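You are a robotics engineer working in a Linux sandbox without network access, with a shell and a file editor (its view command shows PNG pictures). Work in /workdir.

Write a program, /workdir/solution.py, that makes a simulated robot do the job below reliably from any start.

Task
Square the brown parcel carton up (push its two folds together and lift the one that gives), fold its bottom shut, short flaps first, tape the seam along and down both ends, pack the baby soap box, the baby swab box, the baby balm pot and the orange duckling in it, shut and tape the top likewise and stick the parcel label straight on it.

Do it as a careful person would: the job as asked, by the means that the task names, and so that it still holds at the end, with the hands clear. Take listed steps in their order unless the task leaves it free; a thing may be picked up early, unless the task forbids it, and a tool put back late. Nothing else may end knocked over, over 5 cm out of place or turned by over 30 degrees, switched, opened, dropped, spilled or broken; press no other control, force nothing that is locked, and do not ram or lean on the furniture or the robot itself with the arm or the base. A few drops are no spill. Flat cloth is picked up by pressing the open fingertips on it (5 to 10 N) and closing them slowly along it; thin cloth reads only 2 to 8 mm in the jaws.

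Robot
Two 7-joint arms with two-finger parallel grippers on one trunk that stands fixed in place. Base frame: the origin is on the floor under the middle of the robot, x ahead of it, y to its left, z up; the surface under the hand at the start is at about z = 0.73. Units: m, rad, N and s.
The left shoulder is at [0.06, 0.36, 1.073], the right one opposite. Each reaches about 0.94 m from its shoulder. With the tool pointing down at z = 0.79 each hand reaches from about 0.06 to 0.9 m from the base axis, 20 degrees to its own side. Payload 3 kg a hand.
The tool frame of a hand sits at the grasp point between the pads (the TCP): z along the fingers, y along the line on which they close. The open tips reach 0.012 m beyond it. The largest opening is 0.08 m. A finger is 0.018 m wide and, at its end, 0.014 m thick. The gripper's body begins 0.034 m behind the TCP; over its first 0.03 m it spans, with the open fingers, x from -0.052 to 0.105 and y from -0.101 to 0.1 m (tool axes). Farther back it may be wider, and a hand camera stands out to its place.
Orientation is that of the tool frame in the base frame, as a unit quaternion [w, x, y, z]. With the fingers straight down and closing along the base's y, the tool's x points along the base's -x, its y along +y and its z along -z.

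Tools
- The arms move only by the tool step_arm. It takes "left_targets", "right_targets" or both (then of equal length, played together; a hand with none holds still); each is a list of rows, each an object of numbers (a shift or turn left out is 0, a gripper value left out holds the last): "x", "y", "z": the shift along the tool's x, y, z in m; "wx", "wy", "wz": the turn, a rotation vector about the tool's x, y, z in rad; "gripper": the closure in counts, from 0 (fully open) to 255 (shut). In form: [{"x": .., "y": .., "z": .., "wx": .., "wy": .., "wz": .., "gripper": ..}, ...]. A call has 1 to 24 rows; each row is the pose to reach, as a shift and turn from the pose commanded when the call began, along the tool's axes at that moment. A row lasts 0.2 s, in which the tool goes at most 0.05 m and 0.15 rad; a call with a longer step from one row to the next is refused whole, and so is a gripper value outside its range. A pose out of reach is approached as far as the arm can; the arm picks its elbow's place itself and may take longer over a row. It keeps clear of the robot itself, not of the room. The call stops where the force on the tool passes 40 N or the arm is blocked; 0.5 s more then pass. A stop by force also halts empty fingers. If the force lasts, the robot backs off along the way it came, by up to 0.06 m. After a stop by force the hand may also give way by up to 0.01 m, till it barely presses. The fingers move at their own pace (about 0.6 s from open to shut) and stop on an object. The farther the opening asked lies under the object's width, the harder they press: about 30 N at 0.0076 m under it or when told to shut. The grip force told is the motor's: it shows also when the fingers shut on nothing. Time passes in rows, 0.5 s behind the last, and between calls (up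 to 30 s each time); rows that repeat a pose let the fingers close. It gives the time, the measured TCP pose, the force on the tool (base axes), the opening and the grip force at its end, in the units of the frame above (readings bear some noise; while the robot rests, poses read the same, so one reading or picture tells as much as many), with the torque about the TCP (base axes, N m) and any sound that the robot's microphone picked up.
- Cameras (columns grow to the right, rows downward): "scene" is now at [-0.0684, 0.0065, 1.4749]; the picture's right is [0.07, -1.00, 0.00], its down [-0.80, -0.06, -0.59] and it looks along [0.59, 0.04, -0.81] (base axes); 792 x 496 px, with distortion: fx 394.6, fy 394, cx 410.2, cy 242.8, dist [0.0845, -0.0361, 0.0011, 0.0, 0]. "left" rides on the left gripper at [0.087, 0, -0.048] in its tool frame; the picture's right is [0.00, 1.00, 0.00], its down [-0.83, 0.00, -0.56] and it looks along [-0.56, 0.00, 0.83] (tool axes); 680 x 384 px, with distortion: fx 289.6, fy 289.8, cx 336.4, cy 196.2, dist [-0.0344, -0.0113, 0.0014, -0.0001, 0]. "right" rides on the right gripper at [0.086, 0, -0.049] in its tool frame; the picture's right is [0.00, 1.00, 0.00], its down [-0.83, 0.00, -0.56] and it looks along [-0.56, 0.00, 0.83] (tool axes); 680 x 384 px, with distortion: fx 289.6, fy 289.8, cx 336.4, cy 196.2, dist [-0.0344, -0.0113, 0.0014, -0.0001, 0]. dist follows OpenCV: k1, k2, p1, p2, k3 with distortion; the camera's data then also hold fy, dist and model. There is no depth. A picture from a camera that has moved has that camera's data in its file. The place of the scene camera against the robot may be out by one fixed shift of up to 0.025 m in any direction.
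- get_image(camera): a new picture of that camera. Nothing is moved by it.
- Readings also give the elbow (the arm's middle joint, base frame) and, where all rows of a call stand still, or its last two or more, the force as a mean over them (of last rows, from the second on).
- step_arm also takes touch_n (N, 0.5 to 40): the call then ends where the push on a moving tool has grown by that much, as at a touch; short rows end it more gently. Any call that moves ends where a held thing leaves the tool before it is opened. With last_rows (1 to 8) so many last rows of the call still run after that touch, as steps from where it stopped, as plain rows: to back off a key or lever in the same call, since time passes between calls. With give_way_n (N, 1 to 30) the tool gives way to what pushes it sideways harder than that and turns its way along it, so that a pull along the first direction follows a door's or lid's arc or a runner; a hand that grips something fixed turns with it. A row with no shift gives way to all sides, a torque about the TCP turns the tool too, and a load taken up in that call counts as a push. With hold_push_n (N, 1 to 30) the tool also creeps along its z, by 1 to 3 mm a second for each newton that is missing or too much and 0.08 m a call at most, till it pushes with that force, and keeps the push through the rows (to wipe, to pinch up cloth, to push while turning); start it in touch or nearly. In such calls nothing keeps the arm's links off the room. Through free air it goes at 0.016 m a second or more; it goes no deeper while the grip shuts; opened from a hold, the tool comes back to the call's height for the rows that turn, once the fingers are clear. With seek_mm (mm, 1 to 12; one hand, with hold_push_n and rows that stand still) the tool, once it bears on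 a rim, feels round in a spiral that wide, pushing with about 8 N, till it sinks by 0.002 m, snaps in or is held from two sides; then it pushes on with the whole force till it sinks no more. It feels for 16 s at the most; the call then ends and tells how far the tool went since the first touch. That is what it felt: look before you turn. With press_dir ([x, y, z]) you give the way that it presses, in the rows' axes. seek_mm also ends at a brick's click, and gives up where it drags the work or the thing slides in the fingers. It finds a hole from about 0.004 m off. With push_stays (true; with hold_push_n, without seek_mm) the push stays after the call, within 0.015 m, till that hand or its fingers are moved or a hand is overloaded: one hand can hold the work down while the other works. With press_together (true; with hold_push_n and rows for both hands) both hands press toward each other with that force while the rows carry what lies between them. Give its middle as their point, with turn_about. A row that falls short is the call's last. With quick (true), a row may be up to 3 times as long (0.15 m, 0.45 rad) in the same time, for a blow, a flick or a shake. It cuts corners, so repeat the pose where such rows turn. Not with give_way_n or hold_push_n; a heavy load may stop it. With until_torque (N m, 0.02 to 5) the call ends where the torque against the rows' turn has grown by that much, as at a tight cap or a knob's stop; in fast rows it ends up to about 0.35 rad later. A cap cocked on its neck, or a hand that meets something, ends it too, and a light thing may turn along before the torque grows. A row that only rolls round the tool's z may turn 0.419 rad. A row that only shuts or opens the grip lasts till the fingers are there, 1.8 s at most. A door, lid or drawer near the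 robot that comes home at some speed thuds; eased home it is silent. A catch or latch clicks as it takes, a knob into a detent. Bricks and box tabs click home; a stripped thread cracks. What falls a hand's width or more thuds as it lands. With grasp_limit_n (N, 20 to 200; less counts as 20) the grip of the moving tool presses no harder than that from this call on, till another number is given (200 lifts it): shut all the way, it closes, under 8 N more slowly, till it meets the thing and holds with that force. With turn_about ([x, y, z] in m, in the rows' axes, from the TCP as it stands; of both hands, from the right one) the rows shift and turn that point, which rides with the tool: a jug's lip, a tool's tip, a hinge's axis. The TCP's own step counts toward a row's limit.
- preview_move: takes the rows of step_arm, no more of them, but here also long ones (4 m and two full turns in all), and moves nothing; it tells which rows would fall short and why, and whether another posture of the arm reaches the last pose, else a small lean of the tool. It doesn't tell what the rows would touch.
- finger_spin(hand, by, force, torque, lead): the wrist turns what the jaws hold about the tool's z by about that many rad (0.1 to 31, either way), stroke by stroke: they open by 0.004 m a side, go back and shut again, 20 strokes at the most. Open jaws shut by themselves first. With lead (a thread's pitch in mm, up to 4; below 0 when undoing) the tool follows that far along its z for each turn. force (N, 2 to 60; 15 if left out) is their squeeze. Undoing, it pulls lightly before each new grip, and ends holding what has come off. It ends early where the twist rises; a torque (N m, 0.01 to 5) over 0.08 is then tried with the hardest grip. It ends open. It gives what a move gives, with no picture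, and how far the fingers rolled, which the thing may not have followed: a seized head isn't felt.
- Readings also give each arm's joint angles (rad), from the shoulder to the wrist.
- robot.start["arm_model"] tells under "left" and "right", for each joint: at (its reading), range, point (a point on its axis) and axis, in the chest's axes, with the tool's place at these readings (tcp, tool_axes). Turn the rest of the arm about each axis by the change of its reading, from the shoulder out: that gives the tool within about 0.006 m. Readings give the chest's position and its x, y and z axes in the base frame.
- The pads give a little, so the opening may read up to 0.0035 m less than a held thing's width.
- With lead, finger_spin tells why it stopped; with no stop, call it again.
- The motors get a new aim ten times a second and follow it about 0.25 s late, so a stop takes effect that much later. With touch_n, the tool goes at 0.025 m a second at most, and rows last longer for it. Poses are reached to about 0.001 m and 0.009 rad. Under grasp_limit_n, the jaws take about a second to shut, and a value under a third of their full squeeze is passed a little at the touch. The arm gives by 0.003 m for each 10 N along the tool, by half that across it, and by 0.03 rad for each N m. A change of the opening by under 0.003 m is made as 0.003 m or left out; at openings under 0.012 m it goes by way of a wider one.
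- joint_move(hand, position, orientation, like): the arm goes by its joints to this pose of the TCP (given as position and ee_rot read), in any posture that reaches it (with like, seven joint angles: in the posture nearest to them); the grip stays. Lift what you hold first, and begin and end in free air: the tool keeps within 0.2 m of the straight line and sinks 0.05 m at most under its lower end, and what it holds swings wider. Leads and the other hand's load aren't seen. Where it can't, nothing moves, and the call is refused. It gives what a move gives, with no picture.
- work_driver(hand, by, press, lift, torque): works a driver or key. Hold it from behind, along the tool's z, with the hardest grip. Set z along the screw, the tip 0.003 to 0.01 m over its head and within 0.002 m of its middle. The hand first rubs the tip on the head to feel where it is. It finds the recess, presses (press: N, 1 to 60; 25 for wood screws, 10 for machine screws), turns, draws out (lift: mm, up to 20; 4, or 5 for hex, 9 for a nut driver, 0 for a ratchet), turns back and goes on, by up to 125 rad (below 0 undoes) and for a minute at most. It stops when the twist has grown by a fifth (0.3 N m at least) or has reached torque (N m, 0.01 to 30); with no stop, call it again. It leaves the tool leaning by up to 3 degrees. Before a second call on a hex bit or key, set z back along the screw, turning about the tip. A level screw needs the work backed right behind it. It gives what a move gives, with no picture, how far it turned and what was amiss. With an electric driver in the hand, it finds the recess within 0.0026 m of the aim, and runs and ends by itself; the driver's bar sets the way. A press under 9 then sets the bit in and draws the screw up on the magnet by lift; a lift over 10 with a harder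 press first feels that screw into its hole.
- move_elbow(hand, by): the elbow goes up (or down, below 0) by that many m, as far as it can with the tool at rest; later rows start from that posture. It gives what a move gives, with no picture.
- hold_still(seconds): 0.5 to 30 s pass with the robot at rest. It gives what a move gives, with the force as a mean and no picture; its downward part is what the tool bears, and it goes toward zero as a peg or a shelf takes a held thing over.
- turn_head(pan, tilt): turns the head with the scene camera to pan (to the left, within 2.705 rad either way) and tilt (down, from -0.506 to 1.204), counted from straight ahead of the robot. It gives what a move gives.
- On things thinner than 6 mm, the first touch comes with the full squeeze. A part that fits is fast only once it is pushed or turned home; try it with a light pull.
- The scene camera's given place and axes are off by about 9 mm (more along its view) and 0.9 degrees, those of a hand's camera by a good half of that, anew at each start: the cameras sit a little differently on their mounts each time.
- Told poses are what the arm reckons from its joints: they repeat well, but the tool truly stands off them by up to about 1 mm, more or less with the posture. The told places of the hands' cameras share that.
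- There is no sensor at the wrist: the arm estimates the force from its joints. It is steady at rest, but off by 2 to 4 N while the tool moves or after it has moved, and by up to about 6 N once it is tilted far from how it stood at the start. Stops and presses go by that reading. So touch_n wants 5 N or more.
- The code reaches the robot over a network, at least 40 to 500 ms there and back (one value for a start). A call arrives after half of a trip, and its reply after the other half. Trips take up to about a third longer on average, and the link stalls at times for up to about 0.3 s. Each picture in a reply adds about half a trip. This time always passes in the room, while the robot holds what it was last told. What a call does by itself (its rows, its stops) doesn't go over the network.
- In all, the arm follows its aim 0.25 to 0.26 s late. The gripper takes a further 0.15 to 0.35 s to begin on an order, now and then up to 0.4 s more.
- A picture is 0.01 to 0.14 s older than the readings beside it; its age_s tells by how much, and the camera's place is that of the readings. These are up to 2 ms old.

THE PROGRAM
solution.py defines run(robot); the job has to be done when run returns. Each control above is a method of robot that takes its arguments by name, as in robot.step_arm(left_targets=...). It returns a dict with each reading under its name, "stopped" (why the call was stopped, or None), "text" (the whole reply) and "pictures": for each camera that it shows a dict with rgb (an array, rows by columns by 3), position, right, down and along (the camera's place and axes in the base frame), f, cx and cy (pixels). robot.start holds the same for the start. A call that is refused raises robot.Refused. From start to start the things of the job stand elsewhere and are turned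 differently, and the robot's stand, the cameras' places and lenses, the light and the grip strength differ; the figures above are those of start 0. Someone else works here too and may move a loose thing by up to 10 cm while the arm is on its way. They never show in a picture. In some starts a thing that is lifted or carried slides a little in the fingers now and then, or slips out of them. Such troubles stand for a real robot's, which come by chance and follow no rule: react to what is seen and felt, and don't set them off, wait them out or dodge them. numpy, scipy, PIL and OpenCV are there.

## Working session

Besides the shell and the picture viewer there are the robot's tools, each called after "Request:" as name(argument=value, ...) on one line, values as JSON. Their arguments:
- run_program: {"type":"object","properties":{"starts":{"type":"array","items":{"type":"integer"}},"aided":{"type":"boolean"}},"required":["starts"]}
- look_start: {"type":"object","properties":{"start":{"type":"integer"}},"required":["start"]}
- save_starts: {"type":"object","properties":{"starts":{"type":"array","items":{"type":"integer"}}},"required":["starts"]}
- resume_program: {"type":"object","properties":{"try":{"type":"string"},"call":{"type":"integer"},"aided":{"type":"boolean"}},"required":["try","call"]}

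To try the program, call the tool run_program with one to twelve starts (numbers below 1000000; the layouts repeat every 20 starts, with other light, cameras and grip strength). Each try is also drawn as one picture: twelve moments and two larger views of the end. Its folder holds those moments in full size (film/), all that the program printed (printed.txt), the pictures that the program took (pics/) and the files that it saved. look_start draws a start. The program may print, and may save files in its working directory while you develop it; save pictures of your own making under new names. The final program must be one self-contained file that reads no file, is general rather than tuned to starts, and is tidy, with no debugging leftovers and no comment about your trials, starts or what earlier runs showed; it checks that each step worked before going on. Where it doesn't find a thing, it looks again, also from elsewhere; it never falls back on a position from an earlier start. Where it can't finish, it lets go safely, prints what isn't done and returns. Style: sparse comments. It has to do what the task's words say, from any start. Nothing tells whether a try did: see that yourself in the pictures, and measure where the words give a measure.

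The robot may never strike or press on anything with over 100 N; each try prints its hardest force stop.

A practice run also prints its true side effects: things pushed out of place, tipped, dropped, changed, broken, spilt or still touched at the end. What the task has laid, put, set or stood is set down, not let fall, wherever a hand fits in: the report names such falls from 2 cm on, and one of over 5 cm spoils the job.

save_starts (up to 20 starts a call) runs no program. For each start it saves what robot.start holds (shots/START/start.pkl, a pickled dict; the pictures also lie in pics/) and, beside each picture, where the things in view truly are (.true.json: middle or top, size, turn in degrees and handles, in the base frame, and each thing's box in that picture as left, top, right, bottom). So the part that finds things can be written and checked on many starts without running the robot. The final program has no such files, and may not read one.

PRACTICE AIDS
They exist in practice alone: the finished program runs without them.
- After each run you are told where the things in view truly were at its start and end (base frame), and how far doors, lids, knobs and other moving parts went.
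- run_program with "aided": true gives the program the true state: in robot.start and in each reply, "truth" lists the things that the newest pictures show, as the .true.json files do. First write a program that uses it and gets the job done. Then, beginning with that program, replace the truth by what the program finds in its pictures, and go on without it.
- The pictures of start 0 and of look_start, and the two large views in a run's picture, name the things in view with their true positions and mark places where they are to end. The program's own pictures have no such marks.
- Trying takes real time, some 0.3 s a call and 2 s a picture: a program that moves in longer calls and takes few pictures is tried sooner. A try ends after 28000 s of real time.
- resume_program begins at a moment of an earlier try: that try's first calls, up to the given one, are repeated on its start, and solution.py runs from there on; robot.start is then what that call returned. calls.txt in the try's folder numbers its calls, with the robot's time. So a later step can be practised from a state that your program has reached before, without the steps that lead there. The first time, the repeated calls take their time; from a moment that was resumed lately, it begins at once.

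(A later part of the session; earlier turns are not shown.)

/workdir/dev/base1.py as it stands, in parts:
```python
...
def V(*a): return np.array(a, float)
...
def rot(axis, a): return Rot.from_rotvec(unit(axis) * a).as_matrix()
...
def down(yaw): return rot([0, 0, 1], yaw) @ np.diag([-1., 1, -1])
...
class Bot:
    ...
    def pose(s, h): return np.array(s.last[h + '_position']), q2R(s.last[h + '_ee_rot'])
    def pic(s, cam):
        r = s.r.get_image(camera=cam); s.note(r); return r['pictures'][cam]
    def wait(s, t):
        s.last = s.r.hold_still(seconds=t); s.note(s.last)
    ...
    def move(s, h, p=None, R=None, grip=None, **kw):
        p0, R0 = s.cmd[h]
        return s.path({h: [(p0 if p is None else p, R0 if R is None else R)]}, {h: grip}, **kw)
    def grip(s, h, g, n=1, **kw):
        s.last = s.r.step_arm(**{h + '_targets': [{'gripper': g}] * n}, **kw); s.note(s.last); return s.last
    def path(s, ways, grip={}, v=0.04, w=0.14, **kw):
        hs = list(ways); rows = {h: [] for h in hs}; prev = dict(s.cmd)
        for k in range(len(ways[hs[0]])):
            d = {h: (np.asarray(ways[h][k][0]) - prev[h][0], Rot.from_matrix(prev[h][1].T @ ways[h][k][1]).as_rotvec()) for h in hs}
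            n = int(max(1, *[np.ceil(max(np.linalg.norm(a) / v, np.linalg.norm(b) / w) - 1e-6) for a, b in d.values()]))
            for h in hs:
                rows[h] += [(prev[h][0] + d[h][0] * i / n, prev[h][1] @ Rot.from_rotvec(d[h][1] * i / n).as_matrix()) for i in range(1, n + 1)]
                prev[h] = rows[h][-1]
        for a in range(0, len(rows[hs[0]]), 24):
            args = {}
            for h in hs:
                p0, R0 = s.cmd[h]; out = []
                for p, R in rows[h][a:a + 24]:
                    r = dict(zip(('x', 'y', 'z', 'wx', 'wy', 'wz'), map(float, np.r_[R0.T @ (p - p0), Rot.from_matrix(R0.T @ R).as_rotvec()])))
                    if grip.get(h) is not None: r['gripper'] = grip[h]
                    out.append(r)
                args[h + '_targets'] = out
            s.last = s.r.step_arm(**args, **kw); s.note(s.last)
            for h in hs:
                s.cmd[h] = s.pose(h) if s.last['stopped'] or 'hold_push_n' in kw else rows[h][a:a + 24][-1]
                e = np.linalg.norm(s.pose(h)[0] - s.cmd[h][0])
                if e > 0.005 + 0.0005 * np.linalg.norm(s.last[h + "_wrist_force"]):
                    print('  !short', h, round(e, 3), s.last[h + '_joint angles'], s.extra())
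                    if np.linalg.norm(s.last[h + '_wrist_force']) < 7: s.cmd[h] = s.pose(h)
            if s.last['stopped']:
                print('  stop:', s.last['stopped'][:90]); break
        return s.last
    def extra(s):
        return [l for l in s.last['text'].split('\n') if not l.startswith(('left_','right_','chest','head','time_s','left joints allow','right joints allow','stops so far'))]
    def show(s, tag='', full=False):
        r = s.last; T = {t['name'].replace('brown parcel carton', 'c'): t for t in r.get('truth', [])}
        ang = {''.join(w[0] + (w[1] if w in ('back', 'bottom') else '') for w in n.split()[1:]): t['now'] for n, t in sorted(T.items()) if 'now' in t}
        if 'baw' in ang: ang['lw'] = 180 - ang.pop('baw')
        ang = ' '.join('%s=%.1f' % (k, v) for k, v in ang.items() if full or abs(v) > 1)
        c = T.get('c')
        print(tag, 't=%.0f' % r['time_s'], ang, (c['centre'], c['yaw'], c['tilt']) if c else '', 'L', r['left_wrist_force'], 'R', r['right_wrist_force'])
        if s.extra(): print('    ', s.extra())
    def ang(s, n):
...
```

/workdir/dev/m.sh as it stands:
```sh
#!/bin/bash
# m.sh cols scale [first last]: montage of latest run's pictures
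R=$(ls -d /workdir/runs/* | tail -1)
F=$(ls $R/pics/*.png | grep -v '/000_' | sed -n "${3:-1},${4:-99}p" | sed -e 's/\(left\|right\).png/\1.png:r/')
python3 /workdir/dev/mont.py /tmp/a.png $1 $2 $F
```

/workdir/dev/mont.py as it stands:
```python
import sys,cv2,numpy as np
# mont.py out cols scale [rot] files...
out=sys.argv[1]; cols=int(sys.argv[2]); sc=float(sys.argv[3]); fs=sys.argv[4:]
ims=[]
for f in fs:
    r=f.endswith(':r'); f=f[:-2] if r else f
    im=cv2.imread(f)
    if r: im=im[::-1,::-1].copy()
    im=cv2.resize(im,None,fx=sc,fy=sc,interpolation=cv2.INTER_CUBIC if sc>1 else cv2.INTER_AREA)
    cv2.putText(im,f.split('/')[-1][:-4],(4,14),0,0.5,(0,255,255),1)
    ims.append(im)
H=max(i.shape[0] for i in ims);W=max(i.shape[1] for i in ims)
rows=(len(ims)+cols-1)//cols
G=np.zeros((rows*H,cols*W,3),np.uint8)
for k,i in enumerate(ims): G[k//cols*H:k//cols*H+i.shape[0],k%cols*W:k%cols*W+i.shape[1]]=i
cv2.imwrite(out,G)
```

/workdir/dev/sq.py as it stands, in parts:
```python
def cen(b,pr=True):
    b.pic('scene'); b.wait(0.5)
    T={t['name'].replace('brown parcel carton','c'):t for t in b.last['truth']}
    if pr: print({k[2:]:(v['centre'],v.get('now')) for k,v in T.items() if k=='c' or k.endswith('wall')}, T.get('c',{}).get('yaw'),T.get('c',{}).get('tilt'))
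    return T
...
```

Request:
run_program(starts=[19], aided=true)

```text
start 19: the program ran to its end; ended at 89 s after 40 calls; force stops 0; side effects: none; picture: runs/022_start19/film.png
truly, at the start (base frame, m): brown parcel carton middle [0.496, -0.112, 0.732], turned 0.0 degrees; baby soap box middle [0.394, 0.339, 0.754], turned 5.0 degrees; brown parcel carton inside top [0.496, -0.162, 0.808], turned 0.0 degrees; baby swab box middle [0.516, 0.272, 0.759], turned 15.0 degrees; baby balm pot middle [0.411, 0.252, 0.758], turned -79.0 degrees; orange duckling middle [0.5, 0.359, 0.761], turned -149.0 degrees; parcel label middle [0.673, 0.147, 0.805], turned -67.0 degrees; brown parcel carton left bottom flap middle [0.466, -0.202, 0.738], turned to 0.0 degrees (shut 90.0, open 0.0); brown parcel carton left wall middle [0.465, -0.112, 0.738], turned to 2.0 degrees (shut 90.0, open 0.0); brown parcel carton front bottom flap middle [0.496, -0.206, 0.732], turned to 0.0 degrees (shut 90.0, open 0.0); brown parcel carton back bottom flap middle [0.646, -0.206, 0.741], turned to 0.0 degrees (shut 90.0, open 0.0); brown parcel carton back wall middle [0.645, -0.112, 0.741], turned to 178.0 degrees (shut 90.0, open 0.0); brown parcel carton left top flap middle [0.465, -0.022, 0.738], turned to 0.0 degrees (shut 90.0, open 0.0); gift board middle [0.457, 0.307, 0.734], turned -79.0 degrees; brown parcel carton front top flap middle [0.495, -0.018, 0.732], turned to 0.0 degrees (shut 90.0, open 0.0); blue tape gun middle [0.467, -0.401, 0.759], turned -7.0 degrees
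truly, at the end (base frame, m): brown parcel carton middle [0.544, -0.2, 0.861], turned 0.0 degrees; baby soap box middle [0.394, 0.339, 0.754], turned 5.0 degrees; brown parcel carton inside top [0.544, -0.123, 0.911], turned 0.0 degrees; baby swab box middle [0.516, 0.272, 0.759], turned 15.0 degrees; baby balm pot middle [0.411, 0.252, 0.758], turned -79.0 degrees; orange duckling middle [0.5, 0.359, 0.761], turned -149.0 degrees; parcel label middle [0.673, 0.147, 0.805], turned -67.0 degrees; brown parcel carton front bottom flap middle [0.544, -0.2, 0.955], turned to 0.0 degrees (shut 90.0, open 0.0); brown parcel carton left bottom flap middle [0.442, -0.123, 0.951], turned to 0.0 degrees (shut 90.0, open 0.0); blue tape gun middle [0.467, -0.401, 0.759], turned -7.0 degrees; gift board middle [0.457, 0.307, 0.734], turned -79.0 degrees; brown parcel carton right bottom flap middle [0.655, -0.123, 0.951], turned to 0.0 degrees (shut 90.0, open 0.0); brown parcel carton left wall middle [0.442, -0.123, 0.861], turned to 86.1 degrees (shut 90.0, open 0.0); brown parcel carton front top flap middle [0.544, -0.199, 0.768], turned to 1.0 degrees (shut 90.0, open 0.0); brown parcel carton back bottom flap middle [0.554, -0.046, 0.955], turned to -0.7 degrees (shut 90.0, open 0.0); brown parcel carton right wall middle [0.655, -0.123, 0.861], turned to 86.1 degrees (shut 90.0, open 0.0)
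truly, parts that move: brown parcel carton left bottom flap turns from 90 (shut) to 0 (open) degrees: 0 at the start, 0 to 0 on the way, 0 at the end; brown parcel carton left wall turns from 90 (shut) to 0 (open) degrees: 2 at the start, 2 to 135 on the way, 86.1 at the end; brown parcel carton front bottom flap turns from 90 (shut) to 0 (open) degrees: 0 at the start, 0 to 0 on the way, 0 at the end; brown parcel carton back bottom flap turns from 90 (shut) to 0 (open) degrees: 0 at the start, -15.6 to 0 on the way, -0.7 at the end; brown parcel carton back wall turns from 90 (shut) to 0 (open) degrees: 178 at the start, 45 to 178 on the way, 93.9 at the end; brown parcel carton left top flap turns from 90 (shut) to 0 (open) degrees: 0 at the start, -1.7 to 0 on the way, -1.4 at the end; brown parcel carton front top flap turns from 90 (shut) to 0 (open) degrees: 0 at the start, 0 to 2.2 on the way, 1 at the end; brown parcel carton right top flap turns from 90 (shut) to 0 (open) degrees: -0 at the start, -0 to 1 on the way, 0.9 at the end
sq t=8 lw=2.0 ([0.495, -0.114, 0.733], 0.0, 1) L [-22.5, 0.5, 4.1] R [24.9, -0.8, 1.3]
a15 t=11 lw=16.5 ([0.496, -0.114, 0.732], 0.0, 0) L [-22.7, -0.9, 3.3] R [21.5, -0.8, 3.4]
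50 t=18 lw=49.0 ([0.495, -0.053, 0.732], 0.0, 0) L [-6.7, -3.7, -1.9] R [9.9, -0.1, 5.9]
{'': ([0.497, -0.053, 0.732], None), 'back wall': ([0.642, -0.053, 0.774], 165.3), 'left wall': ([0.464, -0.053, 0.755], 14.7)} 0.0 0
pinch t=40 babof=-15.6 ftf=2.2 ltf=-1.7 lw=2.0 ([0.492, -0.074, 0.773], 0.0, 20) L [1.1, -1.5, -1.3] R [0.4, 1.8, 5.2]
0.0058
0.0035
60 t=54 babof=-3.1 ftf=1.3 ltf=-1.4 lw=59.1 ([0.462, -0.091, 0.938], -59.0, 87) L [0.8, 2.2, -1.2] R [0.6, -2.4, 0.8]
0.0035 [-0.05, 0.07, 0.3]
90 t=56 babof=-3.6 ftf=1.3 ltf=-1.4 lw=89.6 ([0.411, -0.107, 0.935], -89.0, 86) L [1.5, 1.3, -3.6] R [1.1, -3.4, 0.5]
0.0035 [0.16, 0.15, 0.29]
120 t=58 babof=-4.3 ftf=1.3 ltf=-1.4 lw=120.0 ([0.359, -0.095, 0.935], -119.0, 85) L [3.5, 1.9, -2.7] R [0.0, -3.0, -0.2]
0.0035 [-0.07, 0.23, 0.26]
135 t=59 babof=-4.8 ftf=1.2 ltf=-1.4 lw=135.0 ([0.338, -0.078, 0.936], -134.0, 85) L [2.4, 2.3, -3.3] R [-0.3, -3.5, 0.1]
0.0035 [0.1, 0.2, 0.31]
145 t=60 babof=-4.5 ftf=1.2 ltf=-1.4 lw=135.0 ([0.332, -0.078, 0.939], -135.0, 83) L [-0.2, 6.6, -3.6] R [1.6, -8.7, -0.5]
0.0058 [-0.11, 0.09, 0.55]
{'': ([0.332, -0.079, 0.939], None), 'left wall': ([0.482, -0.002, 0.938], 135.0), 'back wall': ([0.485, -0.079, 0.947], 45.0)} -135.0 83
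back t=70 babof=-4.7 ltf=-1.4 lw=88.6 rw=88.6 ([0.444, -0.14, 0.933], -75.0, 85) L [0.6, -0.5, -2.7] R [-0.9, -1.1, 0.1]
{'': ([0.444, -0.139, 0.933], None), 'back wall': ([0.592, -0.103, 0.946], 91.4), 'left wall': ([0.491, -0.018, 0.936], 88.6), 'right wall': ([0.545, -0.224, 0.943], 88.6)} -75.0 85
  stop: stopped in row 3 (right hand): the force on the tool changed by as much as was asked; the 
down t=81 ltf=-1.4 lw=86.1 rw=86.1 ([0.542, -0.199, 0.864], 0.0, 90) L [0.0, -1.6, -1.1] R [1.2, -1.1, 1.6]
     ["stopped in row 3 (right hand): the force on the tool changed by as much as was asked; the commanded pose now lies on the row's line, as far along as the tool got"]
[ 0.4951 -0.0454  0.9766]
{'': ([0.544, -0.2, 0.861], None), 'left wall': ([0.442, -0.123, 0.861], 86.1), 'right wall': ([0.655, -0.123, 0.861], 86.1)} 0.0 90
free t=89 babof=-0.7 fbof=0.0 ftf=1.0 lbof=0.0 lw=86.1 rbof=0.0 rw=86.1 ([0.544, -0.2, 0.861], 0.0, 90) L [0.8, -0.8, -1.2] R [0.8, -1.4, 0.6]
```

```bash
cd /workdir/dev; cat > e8.py <<'E'
def run(robot):
    b = Bot(robot); C=V(0.549,-0.123,0.9165)
    def pinch(s,a,dx=0,r=0.055):
        R=rot(X,-s*a*D)
        return C+V(dx,s*0.077,0)+R@V(0,0,r),R@down(0)
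    def both(a,r=0.055): return {'left':[pinch(1,x,0,r) for x in a],'right':[pinch(-1,x,0,r) for x in a]}
    P={h:[(pinch(s,35)[0]+V(0,-s*0.02,0.09),pinch(s,35)[1]),(pinch(s,35)[0]+V(0,-s*0.02,0.005),pinch(s,35)[1])] for h,s in(('left',1),('right',-1))}
    b.path(P,{'left':0,'right':0}); b.pic('scene'); b.pic('left'); b.pic('right')
    b.path(both([35]),{'left':255,'right':255},v=0.003); b.show('pinch')
    for a in (60,90,110,130):
        b.path(both([a-10,a]),w=0.08); b.show(a); print(b.last['left_wrist_torque'],b.last['right_wrist_torque'],b.last['left_opening'])
    b.path(both([110,90,70]),w=0.08)
    b.grip('right',0,3); b.show('ropen')
    p,R=b.cmd['right']; b.move('right',p-R[:,2]*0.06); b.show('rfree')
    b.move('right',C+V(-0.14,-0.15,0.15),down(0),grip=255)
    def tip(s,a,r=0.05):
        a=a*D; d=r*np.sin(a)+(0.009 if a>np.pi/2 else -0.009*np.cos(a)**0.5); 
        return C+V(s*(0.105-d),-0.01,-0.004+r*np.cos(a)+0.012+0.003),down(0)
    b.path({'right':[(tip(-1,0)[0]+V(-0.02,0,0.08),down(0)),(tip(-1,0)[0]+V(-0.02,0,0),down(0))]}); b.pic('scene'); b.pic('left'); b.pic('right')
    for A in ((20,40,60,75,90),(100,110,120),(130,140)):
        b.path({'right':[tip(-1,a) for a in A]},v=0.01); b.show(A[-1])
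    b.move('right',b.cmd['right'][0]+V(0,0,0.16),v=0.02); b.show('up')
    b.path({'right':[(tip(1,0)[0]+V(0.02,0,0.08),down(0)),(tip(1,0,0.06)[0]+V(0.02,0,0),down(0))]})
    b.path({'right':[tip(1,a) for a in (20,40,60,75,90)]},v=0.01); b.show(90)
    b.move('right',b.cmd['right'][0]+V(0,0,0.12),v=0.02); b.show('up')
    b.move('right',C+V(0,-0.35,0.15)); b.pic('scene'); b.wait(5); b.show('end')
E
cat base1.py sq.py e8.py > ../solution.py
```

```text
(no output)
```

Request:
resume_program(try="022_start19", call=40, aided=true)

```text
start 19: the program crashed; ended at 93 s after 2 calls; force stops 0; side effects: none; picture: runs/023_start19/film.png
truly, at the start (base frame, m): brown parcel carton middle [0.496, -0.112, 0.732], turned 0.0 degrees; baby soap box middle [0.394, 0.339, 0.754], turned 5.0 degrees; brown parcel carton inside top [0.496, -0.162, 0.808], turned 0.0 degrees; baby swab box middle [0.516, 0.272, 0.759], turned 15.0 degrees; baby balm pot middle [0.411, 0.252, 0.758], turned -79.0 degrees; orange duckling middle [0.5, 0.359, 0.761], turned -149.0 degrees; parcel label middle [0.673, 0.147, 0.805], turned -67.0 degrees; brown parcel carton left bottom flap middle [0.466, -0.202, 0.738], turned to 0.0 degrees (shut 90.0, open 0.0); brown parcel carton left wall middle [0.465, -0.112, 0.738], turned to 2.0 degrees (shut 90.0, open 0.0); brown parcel carton front bottom flap middle [0.496, -0.206, 0.732], turned to 0.0 degrees (shut 90.0, open 0.0); brown parcel carton back bottom flap middle [0.646, -0.206, 0.741], turned to 0.0 degrees (shut 90.0, open 0.0); brown parcel carton back wall middle [0.645, -0.112, 0.741], turned to 178.0 degrees (shut 90.0, open 0.0); brown parcel carton left top flap middle [0.465, -0.022, 0.738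], turned to 0.0 degrees (shut 90.0, open 0.0); gift board middle [0.457, 0.307, 0.734], turned -79.0 degrees; brown parcel carton front top flap middle [0.495, -0.018, 0.732], turned to 0.0 degrees (shut 90.0, open 0.0); blue tape gun middle [0.467, -0.401, 0.759], turned -7.0 degrees
truly, at the end (base frame, m): brown parcel carton middle [0.544, -0.2, 0.861], turned 0.0 degrees; baby soap box middle [0.394, 0.339, 0.754], turned 5.0 degrees; brown parcel carton inside top [0.544, -0.123, 0.911], turned 0.0 degrees; baby swab box middle [0.516, 0.272, 0.759], turned 15.0 degrees; baby balm pot middle [0.411, 0.252, 0.758], turned -79.0 degrees; orange duckling middle [0.5, 0.359, 0.761], turned -149.0 degrees; parcel label middle [0.673, 0.147, 0.805], turned -67.0 degrees; brown parcel carton front bottom flap middle [0.544, -0.2, 0.955], turned to 0.0 degrees (shut 90.0, open 0.0); brown parcel carton back bottom flap middle [0.554, -0.046, 0.955], turned to -0.7 degrees (shut 90.0, open 0.0); brown parcel carton left bottom flap middle [0.442, -0.123, 0.951], turned to 0.0 degrees (shut 90.0, open 0.0); brown parcel carton right bottom flap middle [0.655, -0.123, 0.951], turned to 0.0 degrees (shut 90.0, open 0.0); brown parcel carton back wall middle [0.554, -0.046, 0.861], turned to 93.9 degrees (shut 90.0, open 0.0); brown parcel carton left wall middle [0.442, -0.123, 0.861], turned to 86.1 degrees (shut 90.0, open 0.0); brown parcel carton right wall middle [0.655, -0.123, 0.861], turned to 86.1 degrees (shut 90.0, open 0.0); brown parcel carton front top flap middle [0.544, -0.199, 0.768], turned to 1.0 degrees (shut 90.0, open 0.0); blue tape gun middle [0.467, -0.401, 0.759], turned -7.0 degrees
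truly, parts that move: brown parcel carton left bottom flap turns from 90 (shut) to 0 (open) degrees: 0 at the start, 0 to 0 on the way, 0 at the end; brown parcel carton left wall turns from 90 (shut) to 0 (open) degrees: 2 at the start, 2 to 135 on the way, 86.1 at the end; brown parcel carton front bottom flap turns from 90 (shut) to 0 (open) degrees: 0 at the start, 0 to 0 on the way, 0 at the end; brown parcel carton back bottom flap turns from 90 (shut) to 0 (open) degrees: 0 at the start, -15.6 to 0 on the way, -0.7 at the end; brown parcel carton back wall turns from 90 (shut) to 0 (open) degrees: 178 at the start, 45 to 178 on the way, 93.9 at the end; brown parcel carton left top flap turns from 90 (shut) to 0 (open) degrees: 0 at the start, -1.7 to 0 on the way, -1.4 at the end; brown parcel carton front top flap turns from 90 (shut) to 0 (open) degrees: 0 at the start, 0 to 2.2 on the way, 1 at the end; brown parcel carton right top flap turns from 90 (shut) to 0 (open) degrees: -0 at the start, -0 to 1 on the way, 0.9 at the end
  !short left 0.168 [0.302, -0.173, 0.11, 2.361, 0.412, 0.862, 0.152] ['right hand out of reach, approached as far as the arm can: row 12 (row 12: joint 2, 7 at its end (1 is at the shoulder); short by 0.007 m and 0.14 rad)']
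  !short right 0.103 [1.611, -1.723, -1.173, 2.491, -1.438, 1.532, -3.641] ['right hand out of reach, approached as far as the arm can: row 12 (row 12: joint 2, 7 at its end (1 is at the shoulder); short by 0.007 m and 0.14 rad)']
Traceback (most recent call last):
  File "solution.py", line 149, in run
    b.path(P,{'left':0,'right':0}); b.pic('scene'); b.pic('left'); b.pic('right')
    ~~~~~~^^^^^^^^^^^^^^^^^^^^^^^^
  File "solution.py", line 68, in path
    s.last = s.r.step_arm(**args, **kw); s.note(s.last)
             ~~~~~~~~~~~~^^^^^^^^^^^^^^
Refused: row 1 steps farther than a row can; nothing moved
```

```bash
cd /workdir; head -8 $(ls -d runs/* | tail -1)/printed.txt; dev/m.sh 3 0.7
```

```text
  !short left 0.168 [0.302, -0.173, 0.11, 2.361, 0.412, 0.862, 0.152] ['right hand out of reach, approached as far as the arm can: row 12 (row 12: joint 2, 7 at its end (1 is at the shoulder); short by 0.007 m and 0.14 rad)']
  !short right 0.103 [1.611, -1.723, -1.173, 2.491, -1.438, 1.532, -3.641] ['right hand out of reach, approached as far as the arm can: row 12 (row 12: joint 2, 7 at its end (1 is at the shoulder); short by 0.007 m and 0.14 rad)']
Traceback (most recent call last):
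  File "solution.py", line 149, in runls: cannot access '/workdir/runs/023_start19/pics/*.png': No such file or directory
Traceback (most recent call last):
  File "/workdir/dev/mont.py", line 12, in <module>
    H=max(i.shape[0] for i in ims);W=max(i.shape[1] for i in ims)
ValueError: max() iterable argument is empty
```

View /tmp/a.png

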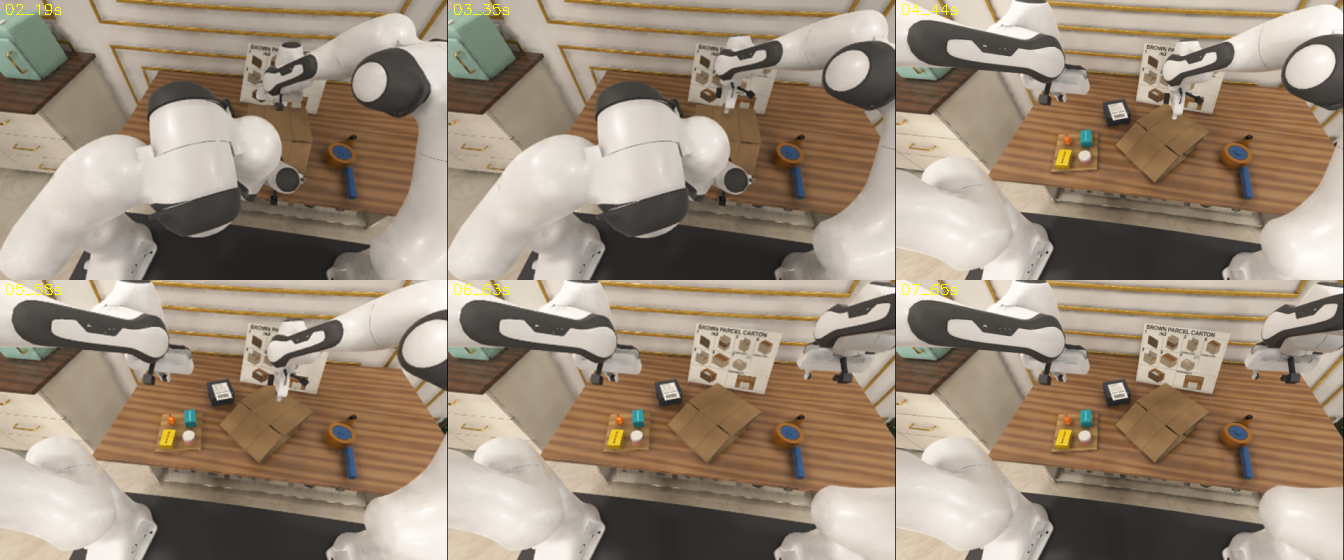

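```bash
cd /workdir/dev; python3 - <<'E'
s=open('base1.py').read()
s=s.replace("""            if s.last['stopped']:
                print('  stop:', s.last['stopped'][:90]); break""","""            if s.last['stopped']:
                print('  stop:', s.last['stopped'][:70]); break
            if 'out of reach' in s.last['text']:
                for h in hs: s.cmd[h] = s.pose(h)
                break""")
s=s.replace("if s.extra(): print('    ', s.extra())","if [l for l in s.extra() if not l.startswith('stopped')]: print('    ', s.extra())")
open('base1.py','w').write(s)
s=open('e8.py').read()
s=s.replace("    b.path(P,","    b.move('right',None,down(70*D))\n    b.path(P,")
open('e8.py','w').write(s)
E
cat base1.py sq.py e8.py > ../solution.py
```

```text
(no output)
```

Request:
resume_program(try="022_start19", call=40, aided=true)

```text
start 19: the program ran to its end; ended at 145 s after 28 calls; force stops 3, the hardest at 53 N; side effects: pc carton back bottom is still touched; picture: runs/024_start19/film.png
truly, at the start (base frame, m): brown parcel carton middle [0.496, -0.112, 0.732], turned 0.0 degrees; baby soap box middle [0.394, 0.339, 0.754], turned 5.0 degrees; brown parcel carton inside top [0.496, -0.162, 0.808], turned 0.0 degrees; baby swab box middle [0.516, 0.272, 0.759], turned 15.0 degrees; baby balm pot middle [0.411, 0.252, 0.758], turned -79.0 degrees; orange duckling middle [0.5, 0.359, 0.761], turned -149.0 degrees; parcel label middle [0.673, 0.147, 0.805], turned -67.0 degrees; brown parcel carton left bottom flap middle [0.466, -0.202, 0.738], turned to 0.0 degrees (shut 90.0, open 0.0); brown parcel carton left wall middle [0.465, -0.112, 0.738], turned to 2.0 degrees (shut 90.0, open 0.0); brown parcel carton front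 bottom flap middle [0.496, -0.206, 0.732], turned to 0.0 degrees (shut 90.0, open 0.0); brown parcel carton back bottom flap middle [0.646, -0.206, 0.741], turned to 0.0 degrees (shut 90.0, open 0.0); brown parcel carton back wall middle [0.645, -0.112, 0.741], turned to 178.0 degrees (shut 90.0, open 0.0); brown parcel carton left top flap middle [0.465, -0.022, 0.738], turned to 0.0 degrees (shut 90.0, open 0.0); gift board middle [0.457, 0.307, 0.734], turned -79.0 degrees; brown parcel carton front top flap middle [0.495, -0.018, 0.732], turned to 0.0 degrees (shut 90.0, open 0.0); blue tape gun middle [0.467, -0.401, 0.759], turned -7.0 degrees
truly, at the end (base frame, m): brown parcel carton middle [0.521, -0.195, 0.862], turned 3.0 degrees; baby soap box middle [0.394, 0.339, 0.754], turned 5.0 degrees; brown parcel carton inside top [0.517, -0.118, 0.911], turned 3.0 degrees; baby swab box middle [0.516, 0.273, 0.759], turned 15.0 degrees; baby balm pot middle [0.411, 0.252, 0.758], turned -79.0 degrees; orange duckling middle [0.5, 0.359, 0.761], turned -149.0 degrees; brown parcel carton back bottom flap middle [0.555, -0.01, 0.93], turned to -69.8 degrees (shut 90.0, open 0.0); brown parcel carton back wall middle [0.557, -0.045, 0.862], turned to 106.9 degrees (shut 90.0, open 0.0); brown parcel carton right bottom flap middle [0.642, -0.115, 0.951], turned to 5.0 degrees (shut 90.0, open 0.0); brown parcel carton left bottom flap middle [0.448, -0.128, 0.948], turned to 25.1 degrees (shut 90.0, open 0.0); brown parcel carton right wall middle [0.645, -0.115, 0.862], turned to 73.1 degrees (shut 90.0, open 0.0); brown parcel carton back top flap middle [0.557, -0.045, 0.768], turned to -0.8 degrees (shut 90.0, open 0.0); brown parcel carton left wall middle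 [0.432, -0.125, 0.862], turned to 73.1 degrees (shut 90.0, open 0.0); brown parcel carton right top flap middle [0.645, -0.115, 0.772], turned to 0.9 degrees (shut 90.0, open 0.0); brown parcel carton front bottom flap middle [0.522, -0.227, 0.937], turned to -58.5 degrees (shut 90.0, open 0.0); brown parcel carton left top flap middle [0.431, -0.124, 0.772], turned to -1.3 degrees (shut 90.0, open 0.0)
truly, parts that move: brown parcel carton left bottom flap turns from 90 (shut) to 0 (open) degrees: 0 at the start, 0 to 52.2 on the way, 25.1 at the end; brown parcel carton left wall turns from 90 (shut) to 0 (open) degrees: 2 at the start, 2 to 123.1 on the way, 73.1 at the end; brown parcel carton front bottom flap turns from 90 (shut) to 0 (open) degrees: 0 at the start, -108.7 to 0 on the way, -58.5 at the end; brown parcel carton back bottom flap turns from 90 (shut) to 0 (open) degrees: 0 at the start, -110 to 0 on the way, -69.8 at the end; brown parcel carton back wall turns from 90 (shut) to 0 (open) degrees: 178 at the start, 56.9 to 178 on the way, 106.9 at the end; brown parcel carton left top flap turns from 90 (shut) to 0 (open) degrees: 0 at the start, -1.3 to 0 on the way, -1.3 at the end; brown parcel carton front top flap turns from 90 (shut) to 0 (open) degrees: 0 at the start, -0.1 to 1.7 on the way, 0.2 at the end; brown parcel carton right bottom flap turns from 90 (shut) to 0 (open) degrees: 0 at the start, 0 to 9.9 on the way, 5 at the end
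.543, -0.197, 0.862], 0.0, 90) L [1.1, -2.8, -5.0] R [1.8, 1.8, 5.3]
     ['hardest press of base, trunk or arm so far: 34 N']
rfree t=114 babof=-70.3 fbof=-58.9 lw=86.3 rw=86.3 ([0.543, -0.197, 0.862], 0.0, 90) L [1.6, -2.9, -4.0] R [2.4, 2.9, 6.3]
     ['hardest press of base, trunk or arm so far: 34 N']
90 t=123 babof=-69.5 batf=-1.7 fbof=-58.7 ftf=1.7 lbof=52.2 ltf=-1.3 lw=118.2 rw=118.2 ([0.63, -0.178, 0.862], 2.0, 90) L [2.9, -6.1, -4.3] R [-2.7, 1.7, 21.3]
     ['hardest press of base, trunk or arm so far: 34 N']
  stop: stopped in row 3 (right hand): the force on the tool passed its limit 
120 t=125 babof=-69.4 batf=-1.1 fbof=-58.7 lbof=44.4 ltf=-1.3 lw=119.3 rw=119.3 ([0.64, -0.171, 0.862], 4.0, 90) L [4.0, -1.5, -4.1] R [-1.7, -2.1, 11.6]
     ['hardest press of base, trunk or arm so far: 34 N', 'stopped in row 3 (right hand): the force on the tool passed its limit at 51 N (the readings are from after the stop); the commanded pose is now the measured one']
  stop: stopped in row 4 (right hand): the force on the tool passed its limit 
140 t=126 babof=-70.1 batf=-1.2 fbof=-58.7 lbof=39.8 ltf=-1.3 lw=123.1 rw=123.1 ([0.65, -0.166, 0.862], 4.0, 90) L [3.6, -1.7, -3.7] R [-2.2, -1.5, 11.3]
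     ['hardest press of base, trunk or arm so far: 34 N', 'stopped in row 4 (right hand): the force on the tool passed its limit at 52 N (the readings are from after the stop); the commanded pose is now the measured one']
up t=128 babof=-69.9 fbof=-58.6 lbof=25.3 ltf=-1.3 lw=90.0 rw=90.0 ([0.567, -0.196, 0.862], 3.0, 90) L [1.3, -1.7, -5.0] R [0.8, -0.9, 0.3]
     ['hardest press of base, trunk or arm so far: 34 N']
  stop: stopped in row 12 (right hand): the force on the tool passed its limit
90 t=134 babof=-69.9 fbof=-58.5 lbof=25.1 ltf=-1.3 lw=49.5 rbof=9.9 rw=49.5 ([0.465, -0.166, 0.861], 3.0, 90) L [-0.9, 1.2, -3.6] R [0.9, -3.8, 8.1]
     ['hardest press of base, trunk or arm so far: 34 N', 'stopped in row 12 (right hand): the force on the tool passed its limit at 53 N (the readings are from after the stop); the commanded pose is now the measured one']
up t=136 babof=-69.7 fbof=-58.5 lbof=25.1 ltf=-1.3 lw=73.0 rbof=5.0 rw=73.0 ([0.52, -0.195, 0.862], 3.0, 90) L [2.0, -1.0, -3.2] R [0.6, -1.0, -0.4]
     ['hardest press of base, trunk or arm so far: 34 N']
end t=145 babof=-69.8 fbof=-58.5 lbof=25.1 ltf=-1.3 lw=73.1 rbof=5.0 rw=73.1 ([0.521, -0.195, 0.862], 3.0, 90) L [2.3, -0.7, -3.1] R [1.4, -1.0, 1.8]
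     ['hardest press of base, trunk or arm so far: 34 N']
```

```bash
cd /workdir; head -24 $(ls -d runs/* | tail -1)/printed.txt | cut -c1-220; dev/m.sh 3 0.7
```

```text
pinch t=99 babof=-34.5 fbof=-35.0 ftf=1.2 lw=87.0 rw=87.0 ([0.543, -0.201, 0.863], 0.0, 90) L [1.9, -9.1, -0.7] R [1.8, 8.1, 4.0]
60 t=102 babof=-59.3 fbof=-59.3 ftf=1.3 lw=87.4 rw=87.4 ([0.544, -0.201, 0.862], 0.0, 90) L [0.8, -8.2, -4.2] R [0.0, 9.0, 6.1]
[-0.17, -0.15, -0.52] [-0.73, -0.01, 0.29] 0.0035
90 t=104 babof=-89.1 fbof=-89.6 lw=87.2 rw=87.2 ([0.544, -0.201, 0.861], 0.0, 90) L [1.2, -7.1, -2.0] R [2.7, 8.9, 11.8]
[-0.13, -0.26, -0.88] [-0.95, 0.05, 0.78] 0.0035
110 t=106 babof=-109.2 fbof=-108.7 lw=87.3 rw=87.3 ([0.544, -0.2, 0.861], 0.0, 90) L [2.9, -9.9, -2.1] R [3.0, 11.3, 11.5]
[-0.13, -0.43, -0.93] [-0.93, -0.15, 1.03] 0.0035
  stop: stopped in row 2 (left hand): the arm was blocked (hand on something o
130 t=107 babof=-110.0 fbof=-108.3 lw=86.7 rw=86.7 ([0.545, -0.2, 0.861], 0.0, 89) L [0.5, -1.9, -5.2] R [1.3, 5.7, 8.6]
     ['the left wrist leant on something, up to 38 N', 'hardest press of base, trunk or arm so far: 34 N', 'stopped in row 2 (left hand): the arm was blocked (hand on something outside); the commanded pose is now the mea
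[0.02, -0.31, -0.55] [-0.83, -0.1, 0.54] 0.0035
ropen t=113 babof=-70.5 fbof=-58.9 lw=86.4 rw=86.4 ([0.543, -0.197, 0.862], 0.0, 90) L [1.1, -2.8, -5.0] R [1.8, 1.8, 5.3]
     ['hardest press of base, trunk or arm so far: 34 N']
rfree t=114 babof=-70.3 fbof=-58.9 lw=86.3 rw=86.3 ([0.543, -0.197, 0.862], 0.0, 90) L [1.6, -2.9, -4.0] R [2.4, 2.9, 6.3]
     ['hardest press of base, trunk or arm so far: 34 N']
90 t=123 babof=-69.5 batf=-1.7 fbof=-58.7 ftf=1.7 lbof=52.2 ltf=-1.3 lw=118.2 rw=118.2 ([0.63, -0.178, 0.862], 2.0, 90) L [2.9, -6.1, -4.3] R [-2.7, 1.7, 21.3]
     ['hardest press of base, trunk or arm so far: 34 N']
  stop: stopped in row 3 (right hand): the force on the tool passed its limit 
120 t=125 babof=-69.4 batf=-1.1 fbof=-58.7 lbof=44.4 ltf=-1.3 lw=119.3 rw=119.3 ([0.64, -0.171, 0.862], 4.0, 90) L [4.0, -1.5, -4.1] R [-1.7, -2.1, 11.6]
     ['hardest press of base, trunk or arm so far: 34 N', 'stopped in row 3 (right hand): the force on the tool passed its limit at 51 N (the readings are from after the stop); the commanded pose is now the measured one'
  stop: stopped in row 4 (right hand): the force on the tool passed its limit 
140 t=126 babof=-70.1 batf=-1.2 fbof=-58.7 lbof=39.8 ltf=-1.3 lw=123.1 rw=123.1 ([0.65, -0.166, 0.862], 4.0, 90) L [3.6, -1.7, -3.7] R [-2.2, -1.5, 11.3]
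     ['hardest press of base, trunk or arm so far: 34 N', 'stopped in row 4 (right hand): the force on the tool passed its limit at 52 N (the readings are from after the stop); the commanded pose is now the measured one'
up t=128 babof=-69.9 fbof=-58.6 lbof=25.3 ltf=-1.3 lw=90.0 rw=90.0 ([0.567, -0.196, 0.862], 3.0, 90) L [1.3, -1.7, -5.0] R [0.8, -0.9, 0.3]
```

View /tmp/a.png

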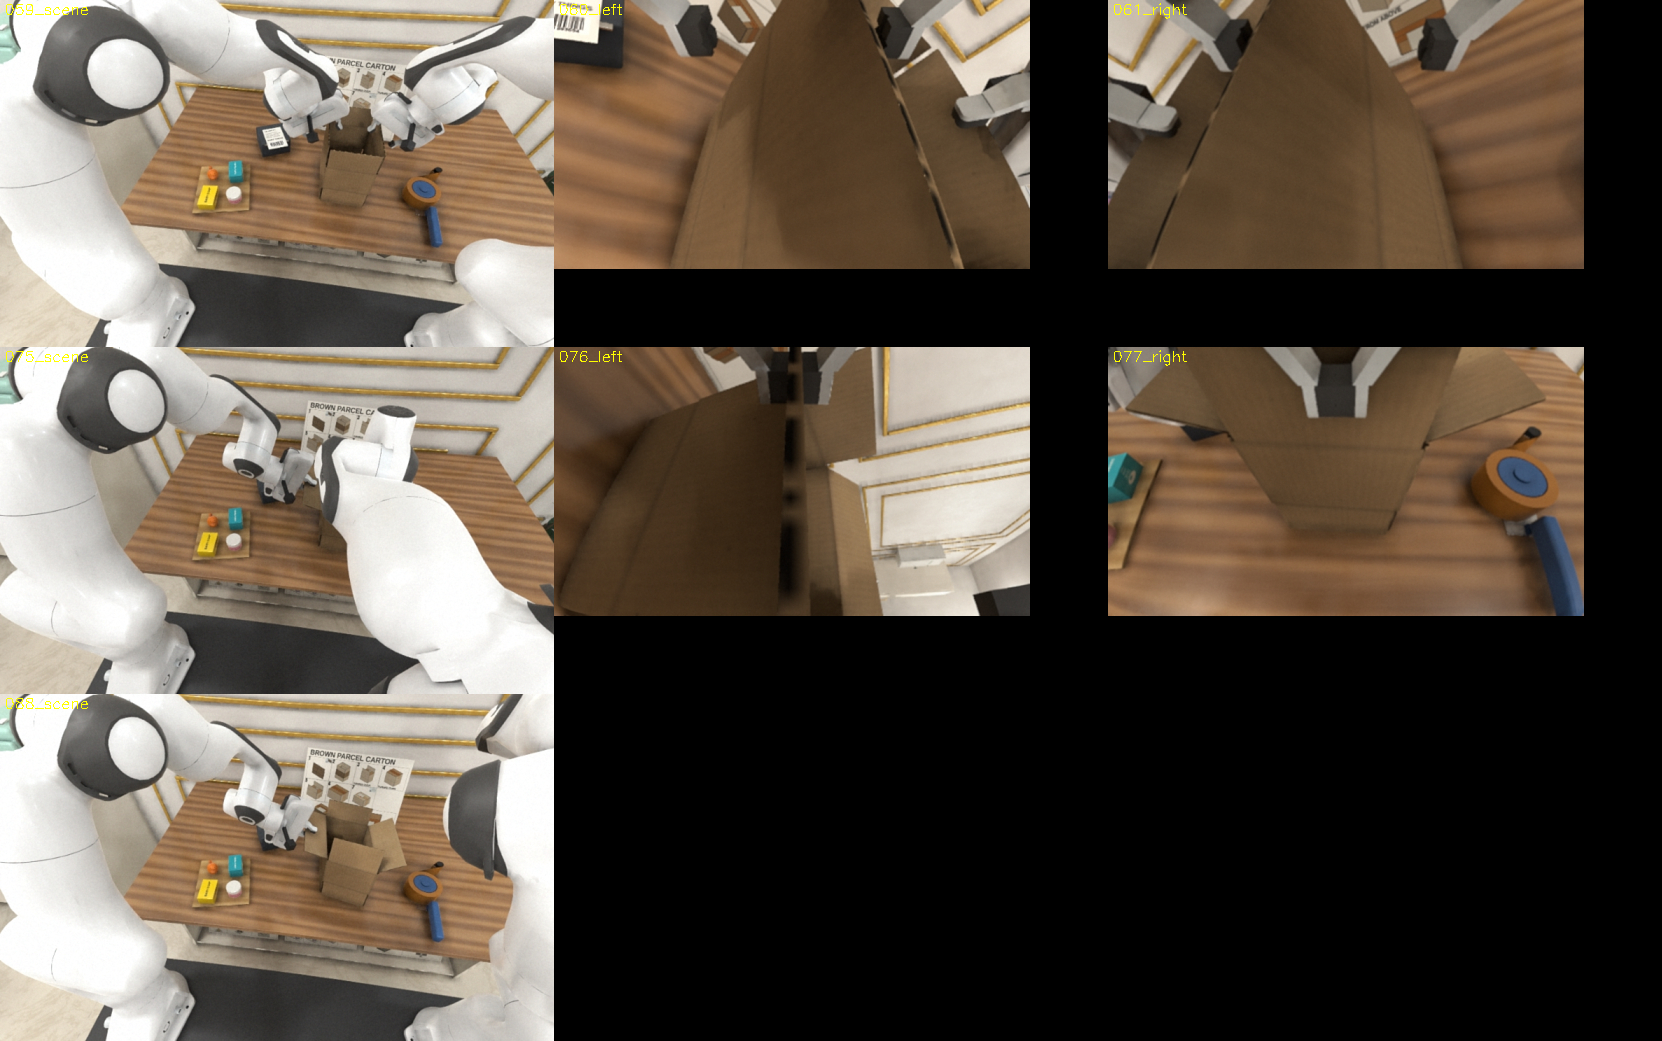

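```bash
cd /workdir/dev; cat > e8.py <<'E'
def run(robot):
    b = Bot(robot); C=V(0.549,-0.123,0.9165)
    def pinch(s,a,ph=0,r=0.055):
        R=rot(X,-s*a*D); Q=rot(Z,ph*D)
        return C+Q@(V(0,s*0.076,0)+R@V(0,0,r)),Q@R@down(0)
    def both(a,ph=0): return {'left':[pinch(1,x,ph) for x in a],'right':[pinch(-1,x,ph) for x in a]}
    P={h:[(pinch(s,35)[0]+V(0,-s*0.02,0.09),pinch(s,35)[1]),(pinch(s,35)[0]+V(0,-s*0.02,0.005),pinch(s,35)[1])] for h,s in(('left',1),('right',-1))}
    b.move('right',None,down(70*D))
    b.path(P,{'left':0,'right':0}); b.pic('scene')
    b.path(both([35]),{'left':255,'right':255},v=0.003)
    b.path(both([50,65,80,65,50,40]),w=0.1); b.show('bent')
    ph=-40
    b.path({h:[pinch(s,40,p) for p in range(-5,ph-1,-5)] for h,s in(('left',1),('right',-1))},w=0.08); b.show('turned')
    b.path(both([40,40,40],ph),{'left':100,'right':100})
    b.path(both([40],ph),{'left':100,'right':100})
    Q=rot(Z,ph*D)
    b.path({h:[(b.cmd[h][0]-b.cmd[h][1][:,2]*0.08,b.cmd[h][1])] for h in b.cmd}); cen(b); b.show('free')
    def tip(s,a,r=0.052,up=0,out=0):
        a=a*D; d=r*np.sin(a)+(0.009 if a>np.pi/2 else -0.009*np.cos(a)**0.5)-out
        R=(down(0) if s<0 else down(np.pi))@rot(Y,-12*D)
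        return C+Q@V(s*(0.105-d),0,-0.004+r*np.cos(a)+0.012+0.003+up),Q@R
    H=(('left',-1),('right',1))
    b.path({'left':[(b.cmd['left'][0]+V(-0.1,0.05,0.03),down(ph*D))],'right':[(b.cmd['right'][0]+V(0.1,-0.05,0.03),down(50*D))]})
    b.path({h:[tip(s,0,up=0.08,out=0.02),tip(s,0,out=0.02)] for h,s in H},{'left':255,'right':255}); b.pic('scene');b.pic('left'); b.pic('right')
    for A in ((15,30,45),(60,75),(85,95),(105,115),(125,135)):
        b.path({h:[tip(s,a) for a in A] for h,s in H},v=0.008); b.show(A[-1])
    b.path({h:[tip(s,135,up=0.08),tip(s,135,up=0.16,out=0.1)] for h,s in H},v=0.02); b.pic('scene'); b.wait(0.5); b.show('up')
E
cat base1.py sq.py e8.py > ../solution.py
```

```text
(no output)
```

Request:
resume_program(try="022_start19", call=40, aided=true)

```text
start 19: the program ran to its end; ended at 136 s after 24 calls; force stops 0; side effects: none; picture: runs/025_start19/film.png
truly, at the start (base frame, m): brown parcel carton middle [0.496, -0.112, 0.732], turned 0.0 degrees; baby soap box middle [0.394, 0.339, 0.754], turned 5.0 degrees; brown parcel carton inside top [0.496, -0.162, 0.808], turned 0.0 degrees; baby swab box middle [0.516, 0.272, 0.759], turned 15.0 degrees; baby balm pot middle [0.411, 0.252, 0.758], turned -79.0 degrees; orange duckling middle [0.5, 0.359, 0.761], turned -149.0 degrees; parcel label middle [0.673, 0.147, 0.805], turned -67.0 degrees; brown parcel carton left bottom flap middle [0.466, -0.202, 0.738], turned to 0.0 degrees (shut 90.0, open 0.0); brown parcel carton left wall middle [0.465, -0.112, 0.738], turned to 2.0 degrees (shut 90.0, open 0.0); brown parcel carton front bottom flap middle [0.496, -0.206, 0.732], turned to 0.0 degrees (shut 90.0, open 0.0); brown parcel carton back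 bottom flap middle [0.646, -0.206, 0.741], turned to 0.0 degrees (shut 90.0, open 0.0); brown parcel carton back wall middle [0.645, -0.112, 0.741], turned to 178.0 degrees (shut 90.0, open 0.0); brown parcel carton left top flap middle [0.465, -0.022, 0.738], turned to 0.0 degrees (shut 90.0, open 0.0); gift board middle [0.457, 0.307, 0.734], turned -79.0 degrees; brown parcel carton front top flap middle [0.495, -0.018, 0.732], turned to 0.0 degrees (shut 90.0, open 0.0); blue tape gun middle [0.467, -0.401, 0.759], turned -7.0 degrees
truly, at the end (base frame, m): brown parcel carton middle [0.499, -0.181, 0.861], turned -39.0 degrees; baby soap box middle [0.394, 0.339, 0.754], turned 5.0 degrees; baby swab box middle [0.516, 0.272, 0.759], turned 15.0 degrees; baby balm pot middle [0.411, 0.252, 0.758], turned -79.0 degrees; orange duckling middle [0.5, 0.359, 0.761], turned -149.0 degrees; parcel label middle [0.673, 0.147, 0.805], turned -67.0 degrees; brown parcel carton right bottom flap middle [0.606, -0.168, 0.929], turned to 65.3 degrees (shut 90.0, open 0.0); brown parcel carton left bottom flap middle [0.493, -0.078, 0.929], turned to 65.4 degrees (shut 90.0, open 0.0); brown parcel carton right wall middle [0.632, -0.191, 0.861], turned to 88.2 degrees (shut 90.0, open 0.0); brown parcel carton left wall middle [0.466, -0.055, 0.861], turned to 88.2 degrees (shut 90.0, open 0.0); brown parcel carton back bottom flap middle [0.614, -0.047, 0.948], turned to -36.6 degrees (shut 90.0, open 0.0); brown parcel carton front bottom flap middle [0.484, -0.199, 0.948], turned to -36.9 degrees (shut 90.0, open 0.0); brown parcel carton back wall middle [0.599, -0.065, 0.861], turned to 91.8 degrees (shut 90.0, open 0.0); brown parcel carton right top flap middle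 [0.631, -0.19, 0.772], turned to 0.9 degrees (shut 90.0, open 0.0); brown parcel carton left top flap middle [0.466, -0.055, 0.772], turned to -1.3 degrees (shut 90.0, open 0.0); brown parcel carton back top flap middle [0.599, -0.066, 0.768], turned to 1.2 degrees (shut 90.0, open 0.0)
truly, parts that move: brown parcel carton left bottom flap turns from 90 (shut) to 0 (open) degrees: 0 at the start, 0 to 126.7 on the way, 65.4 at the end; brown parcel carton left wall turns from 90 (shut) to 0 (open) degrees: 2 at the start, 2 to 88.2 on the way, 88.2 at the end; brown parcel carton front bottom flap turns from 90 (shut) to 0 (open) degrees: 0 at the start, -59 to 0 on the way, -36.9 at the end; brown parcel carton back bottom flap turns from 90 (shut) to 0 (open) degrees: 0 at the start, -61.6 to 0 on the way, -36.6 at the end; brown parcel carton back wall turns from 90 (shut) to 0 (open) degrees: 178 at the start, 91.8 to 178 on the way, 91.8 at the end; brown parcel carton left top flap turns from 90 (shut) to 0 (open) degrees: 0 at the start, -1.3 to 0 on the way, -1.3 at the end; brown parcel carton front top flap turns from 90 (shut) to 0 (open) degrees: 0 at the start, 0 to 1.2 on the way, 0.8 at the end; brown parcel carton right bottom flap turns from 90 (shut) to 0 (open) degrees: 0 at the start, 0 to 126.6 on the way, 65.3 at the end
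bent t=102 babof=-41.2 fbof=-40.6 lw=86.5 rw=86.5 ([0.543, -0.2, 0.863], 0.0, 90) L [0.9, -6.5, -4.4] R [1.7, 2.9, 2.8]
turned t=107 babof=-40.7 fbof=-40.6 lw=86.7 rw=86.7 ([0.496, -0.179, 0.863], -40.0, 90) L [-0.2, -4.7, -4.1] R [5.1, 3.7, 3.2]
{'': ([0.495, -0.18, 0.861], None), 'back wall': ([0.6, -0.068, 0.861], 93.3), 'right wall': ([0.629, -0.193, 0.861], 86.7), 'left wall': ([0.465, -0.055, 0.861], 86.7)} -40.0 90
free t=113 babof=-36.6 fbof=-36.9 lw=86.7 rw=86.7 ([0.495, -0.18, 0.861], -40.0, 90) L [1.6, -2.0, -3.1] R [2.1, 1.7, 3.2]
45 t=124 babof=-36.6 fbof=-36.8 lbof=46.5 ltf=-1.3 lw=87.4 rbof=45.4 rw=87.4 ([0.498, -0.181, 0.861], -39.0, 90) L [-1.3, 1.2, -1.2] R [4.6, -4.3, 3.7]
75 t=126 babof=-36.6 fbof=-36.8 lbof=74.0 ltf=-1.3 lw=87.9 rbof=73.0 rw=87.9 ([0.498, -0.181, 0.861], -39.0, 90) L [-0.3, 2.4, -1.3] R [2.8, -4.4, 6.0]
95 t=128 babof=-36.6 fbof=-36.8 lbof=93.4 ltf=-1.3 lw=87.8 rbof=94.7 rw=87.8 ([0.498, -0.181, 0.861], -39.0, 90) L [0.3, -2.3, 1.2] R [2.7, -3.3, 5.3]
115 t=129 babof=-40.5 fbof=-40.9 lbof=110.9 ltf=-1.3 lw=87.8 rbof=112.3 rw=87.8 ([0.498, -0.181, 0.861], -39.0, 90) L [1.5, -4.6, 2.5] R [-1.5, -0.5, 8.5]
135 t=131 babof=-61.6 batf=1.3 fbof=-59.0 lbof=126.7 ltf=-1.3 lw=87.8 rbof=126.6 rw=87.8 ([0.499, -0.181, 0.861], -39.0, 90) L [3.4, -5.0, 6.0] R [-6.8, 3.3, 16.9]
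up t=136 babof=-36.6 batf=1.2 fbof=-36.9 lbof=65.4 ltf=-1.3 lw=88.2 rbof=65.3 rw=88.2 ([0.499, -0.181, 0.861], -39.0, 90) L [-0.1, -0.9, -1.0] R [0.4, -1.5, 2.1]
```

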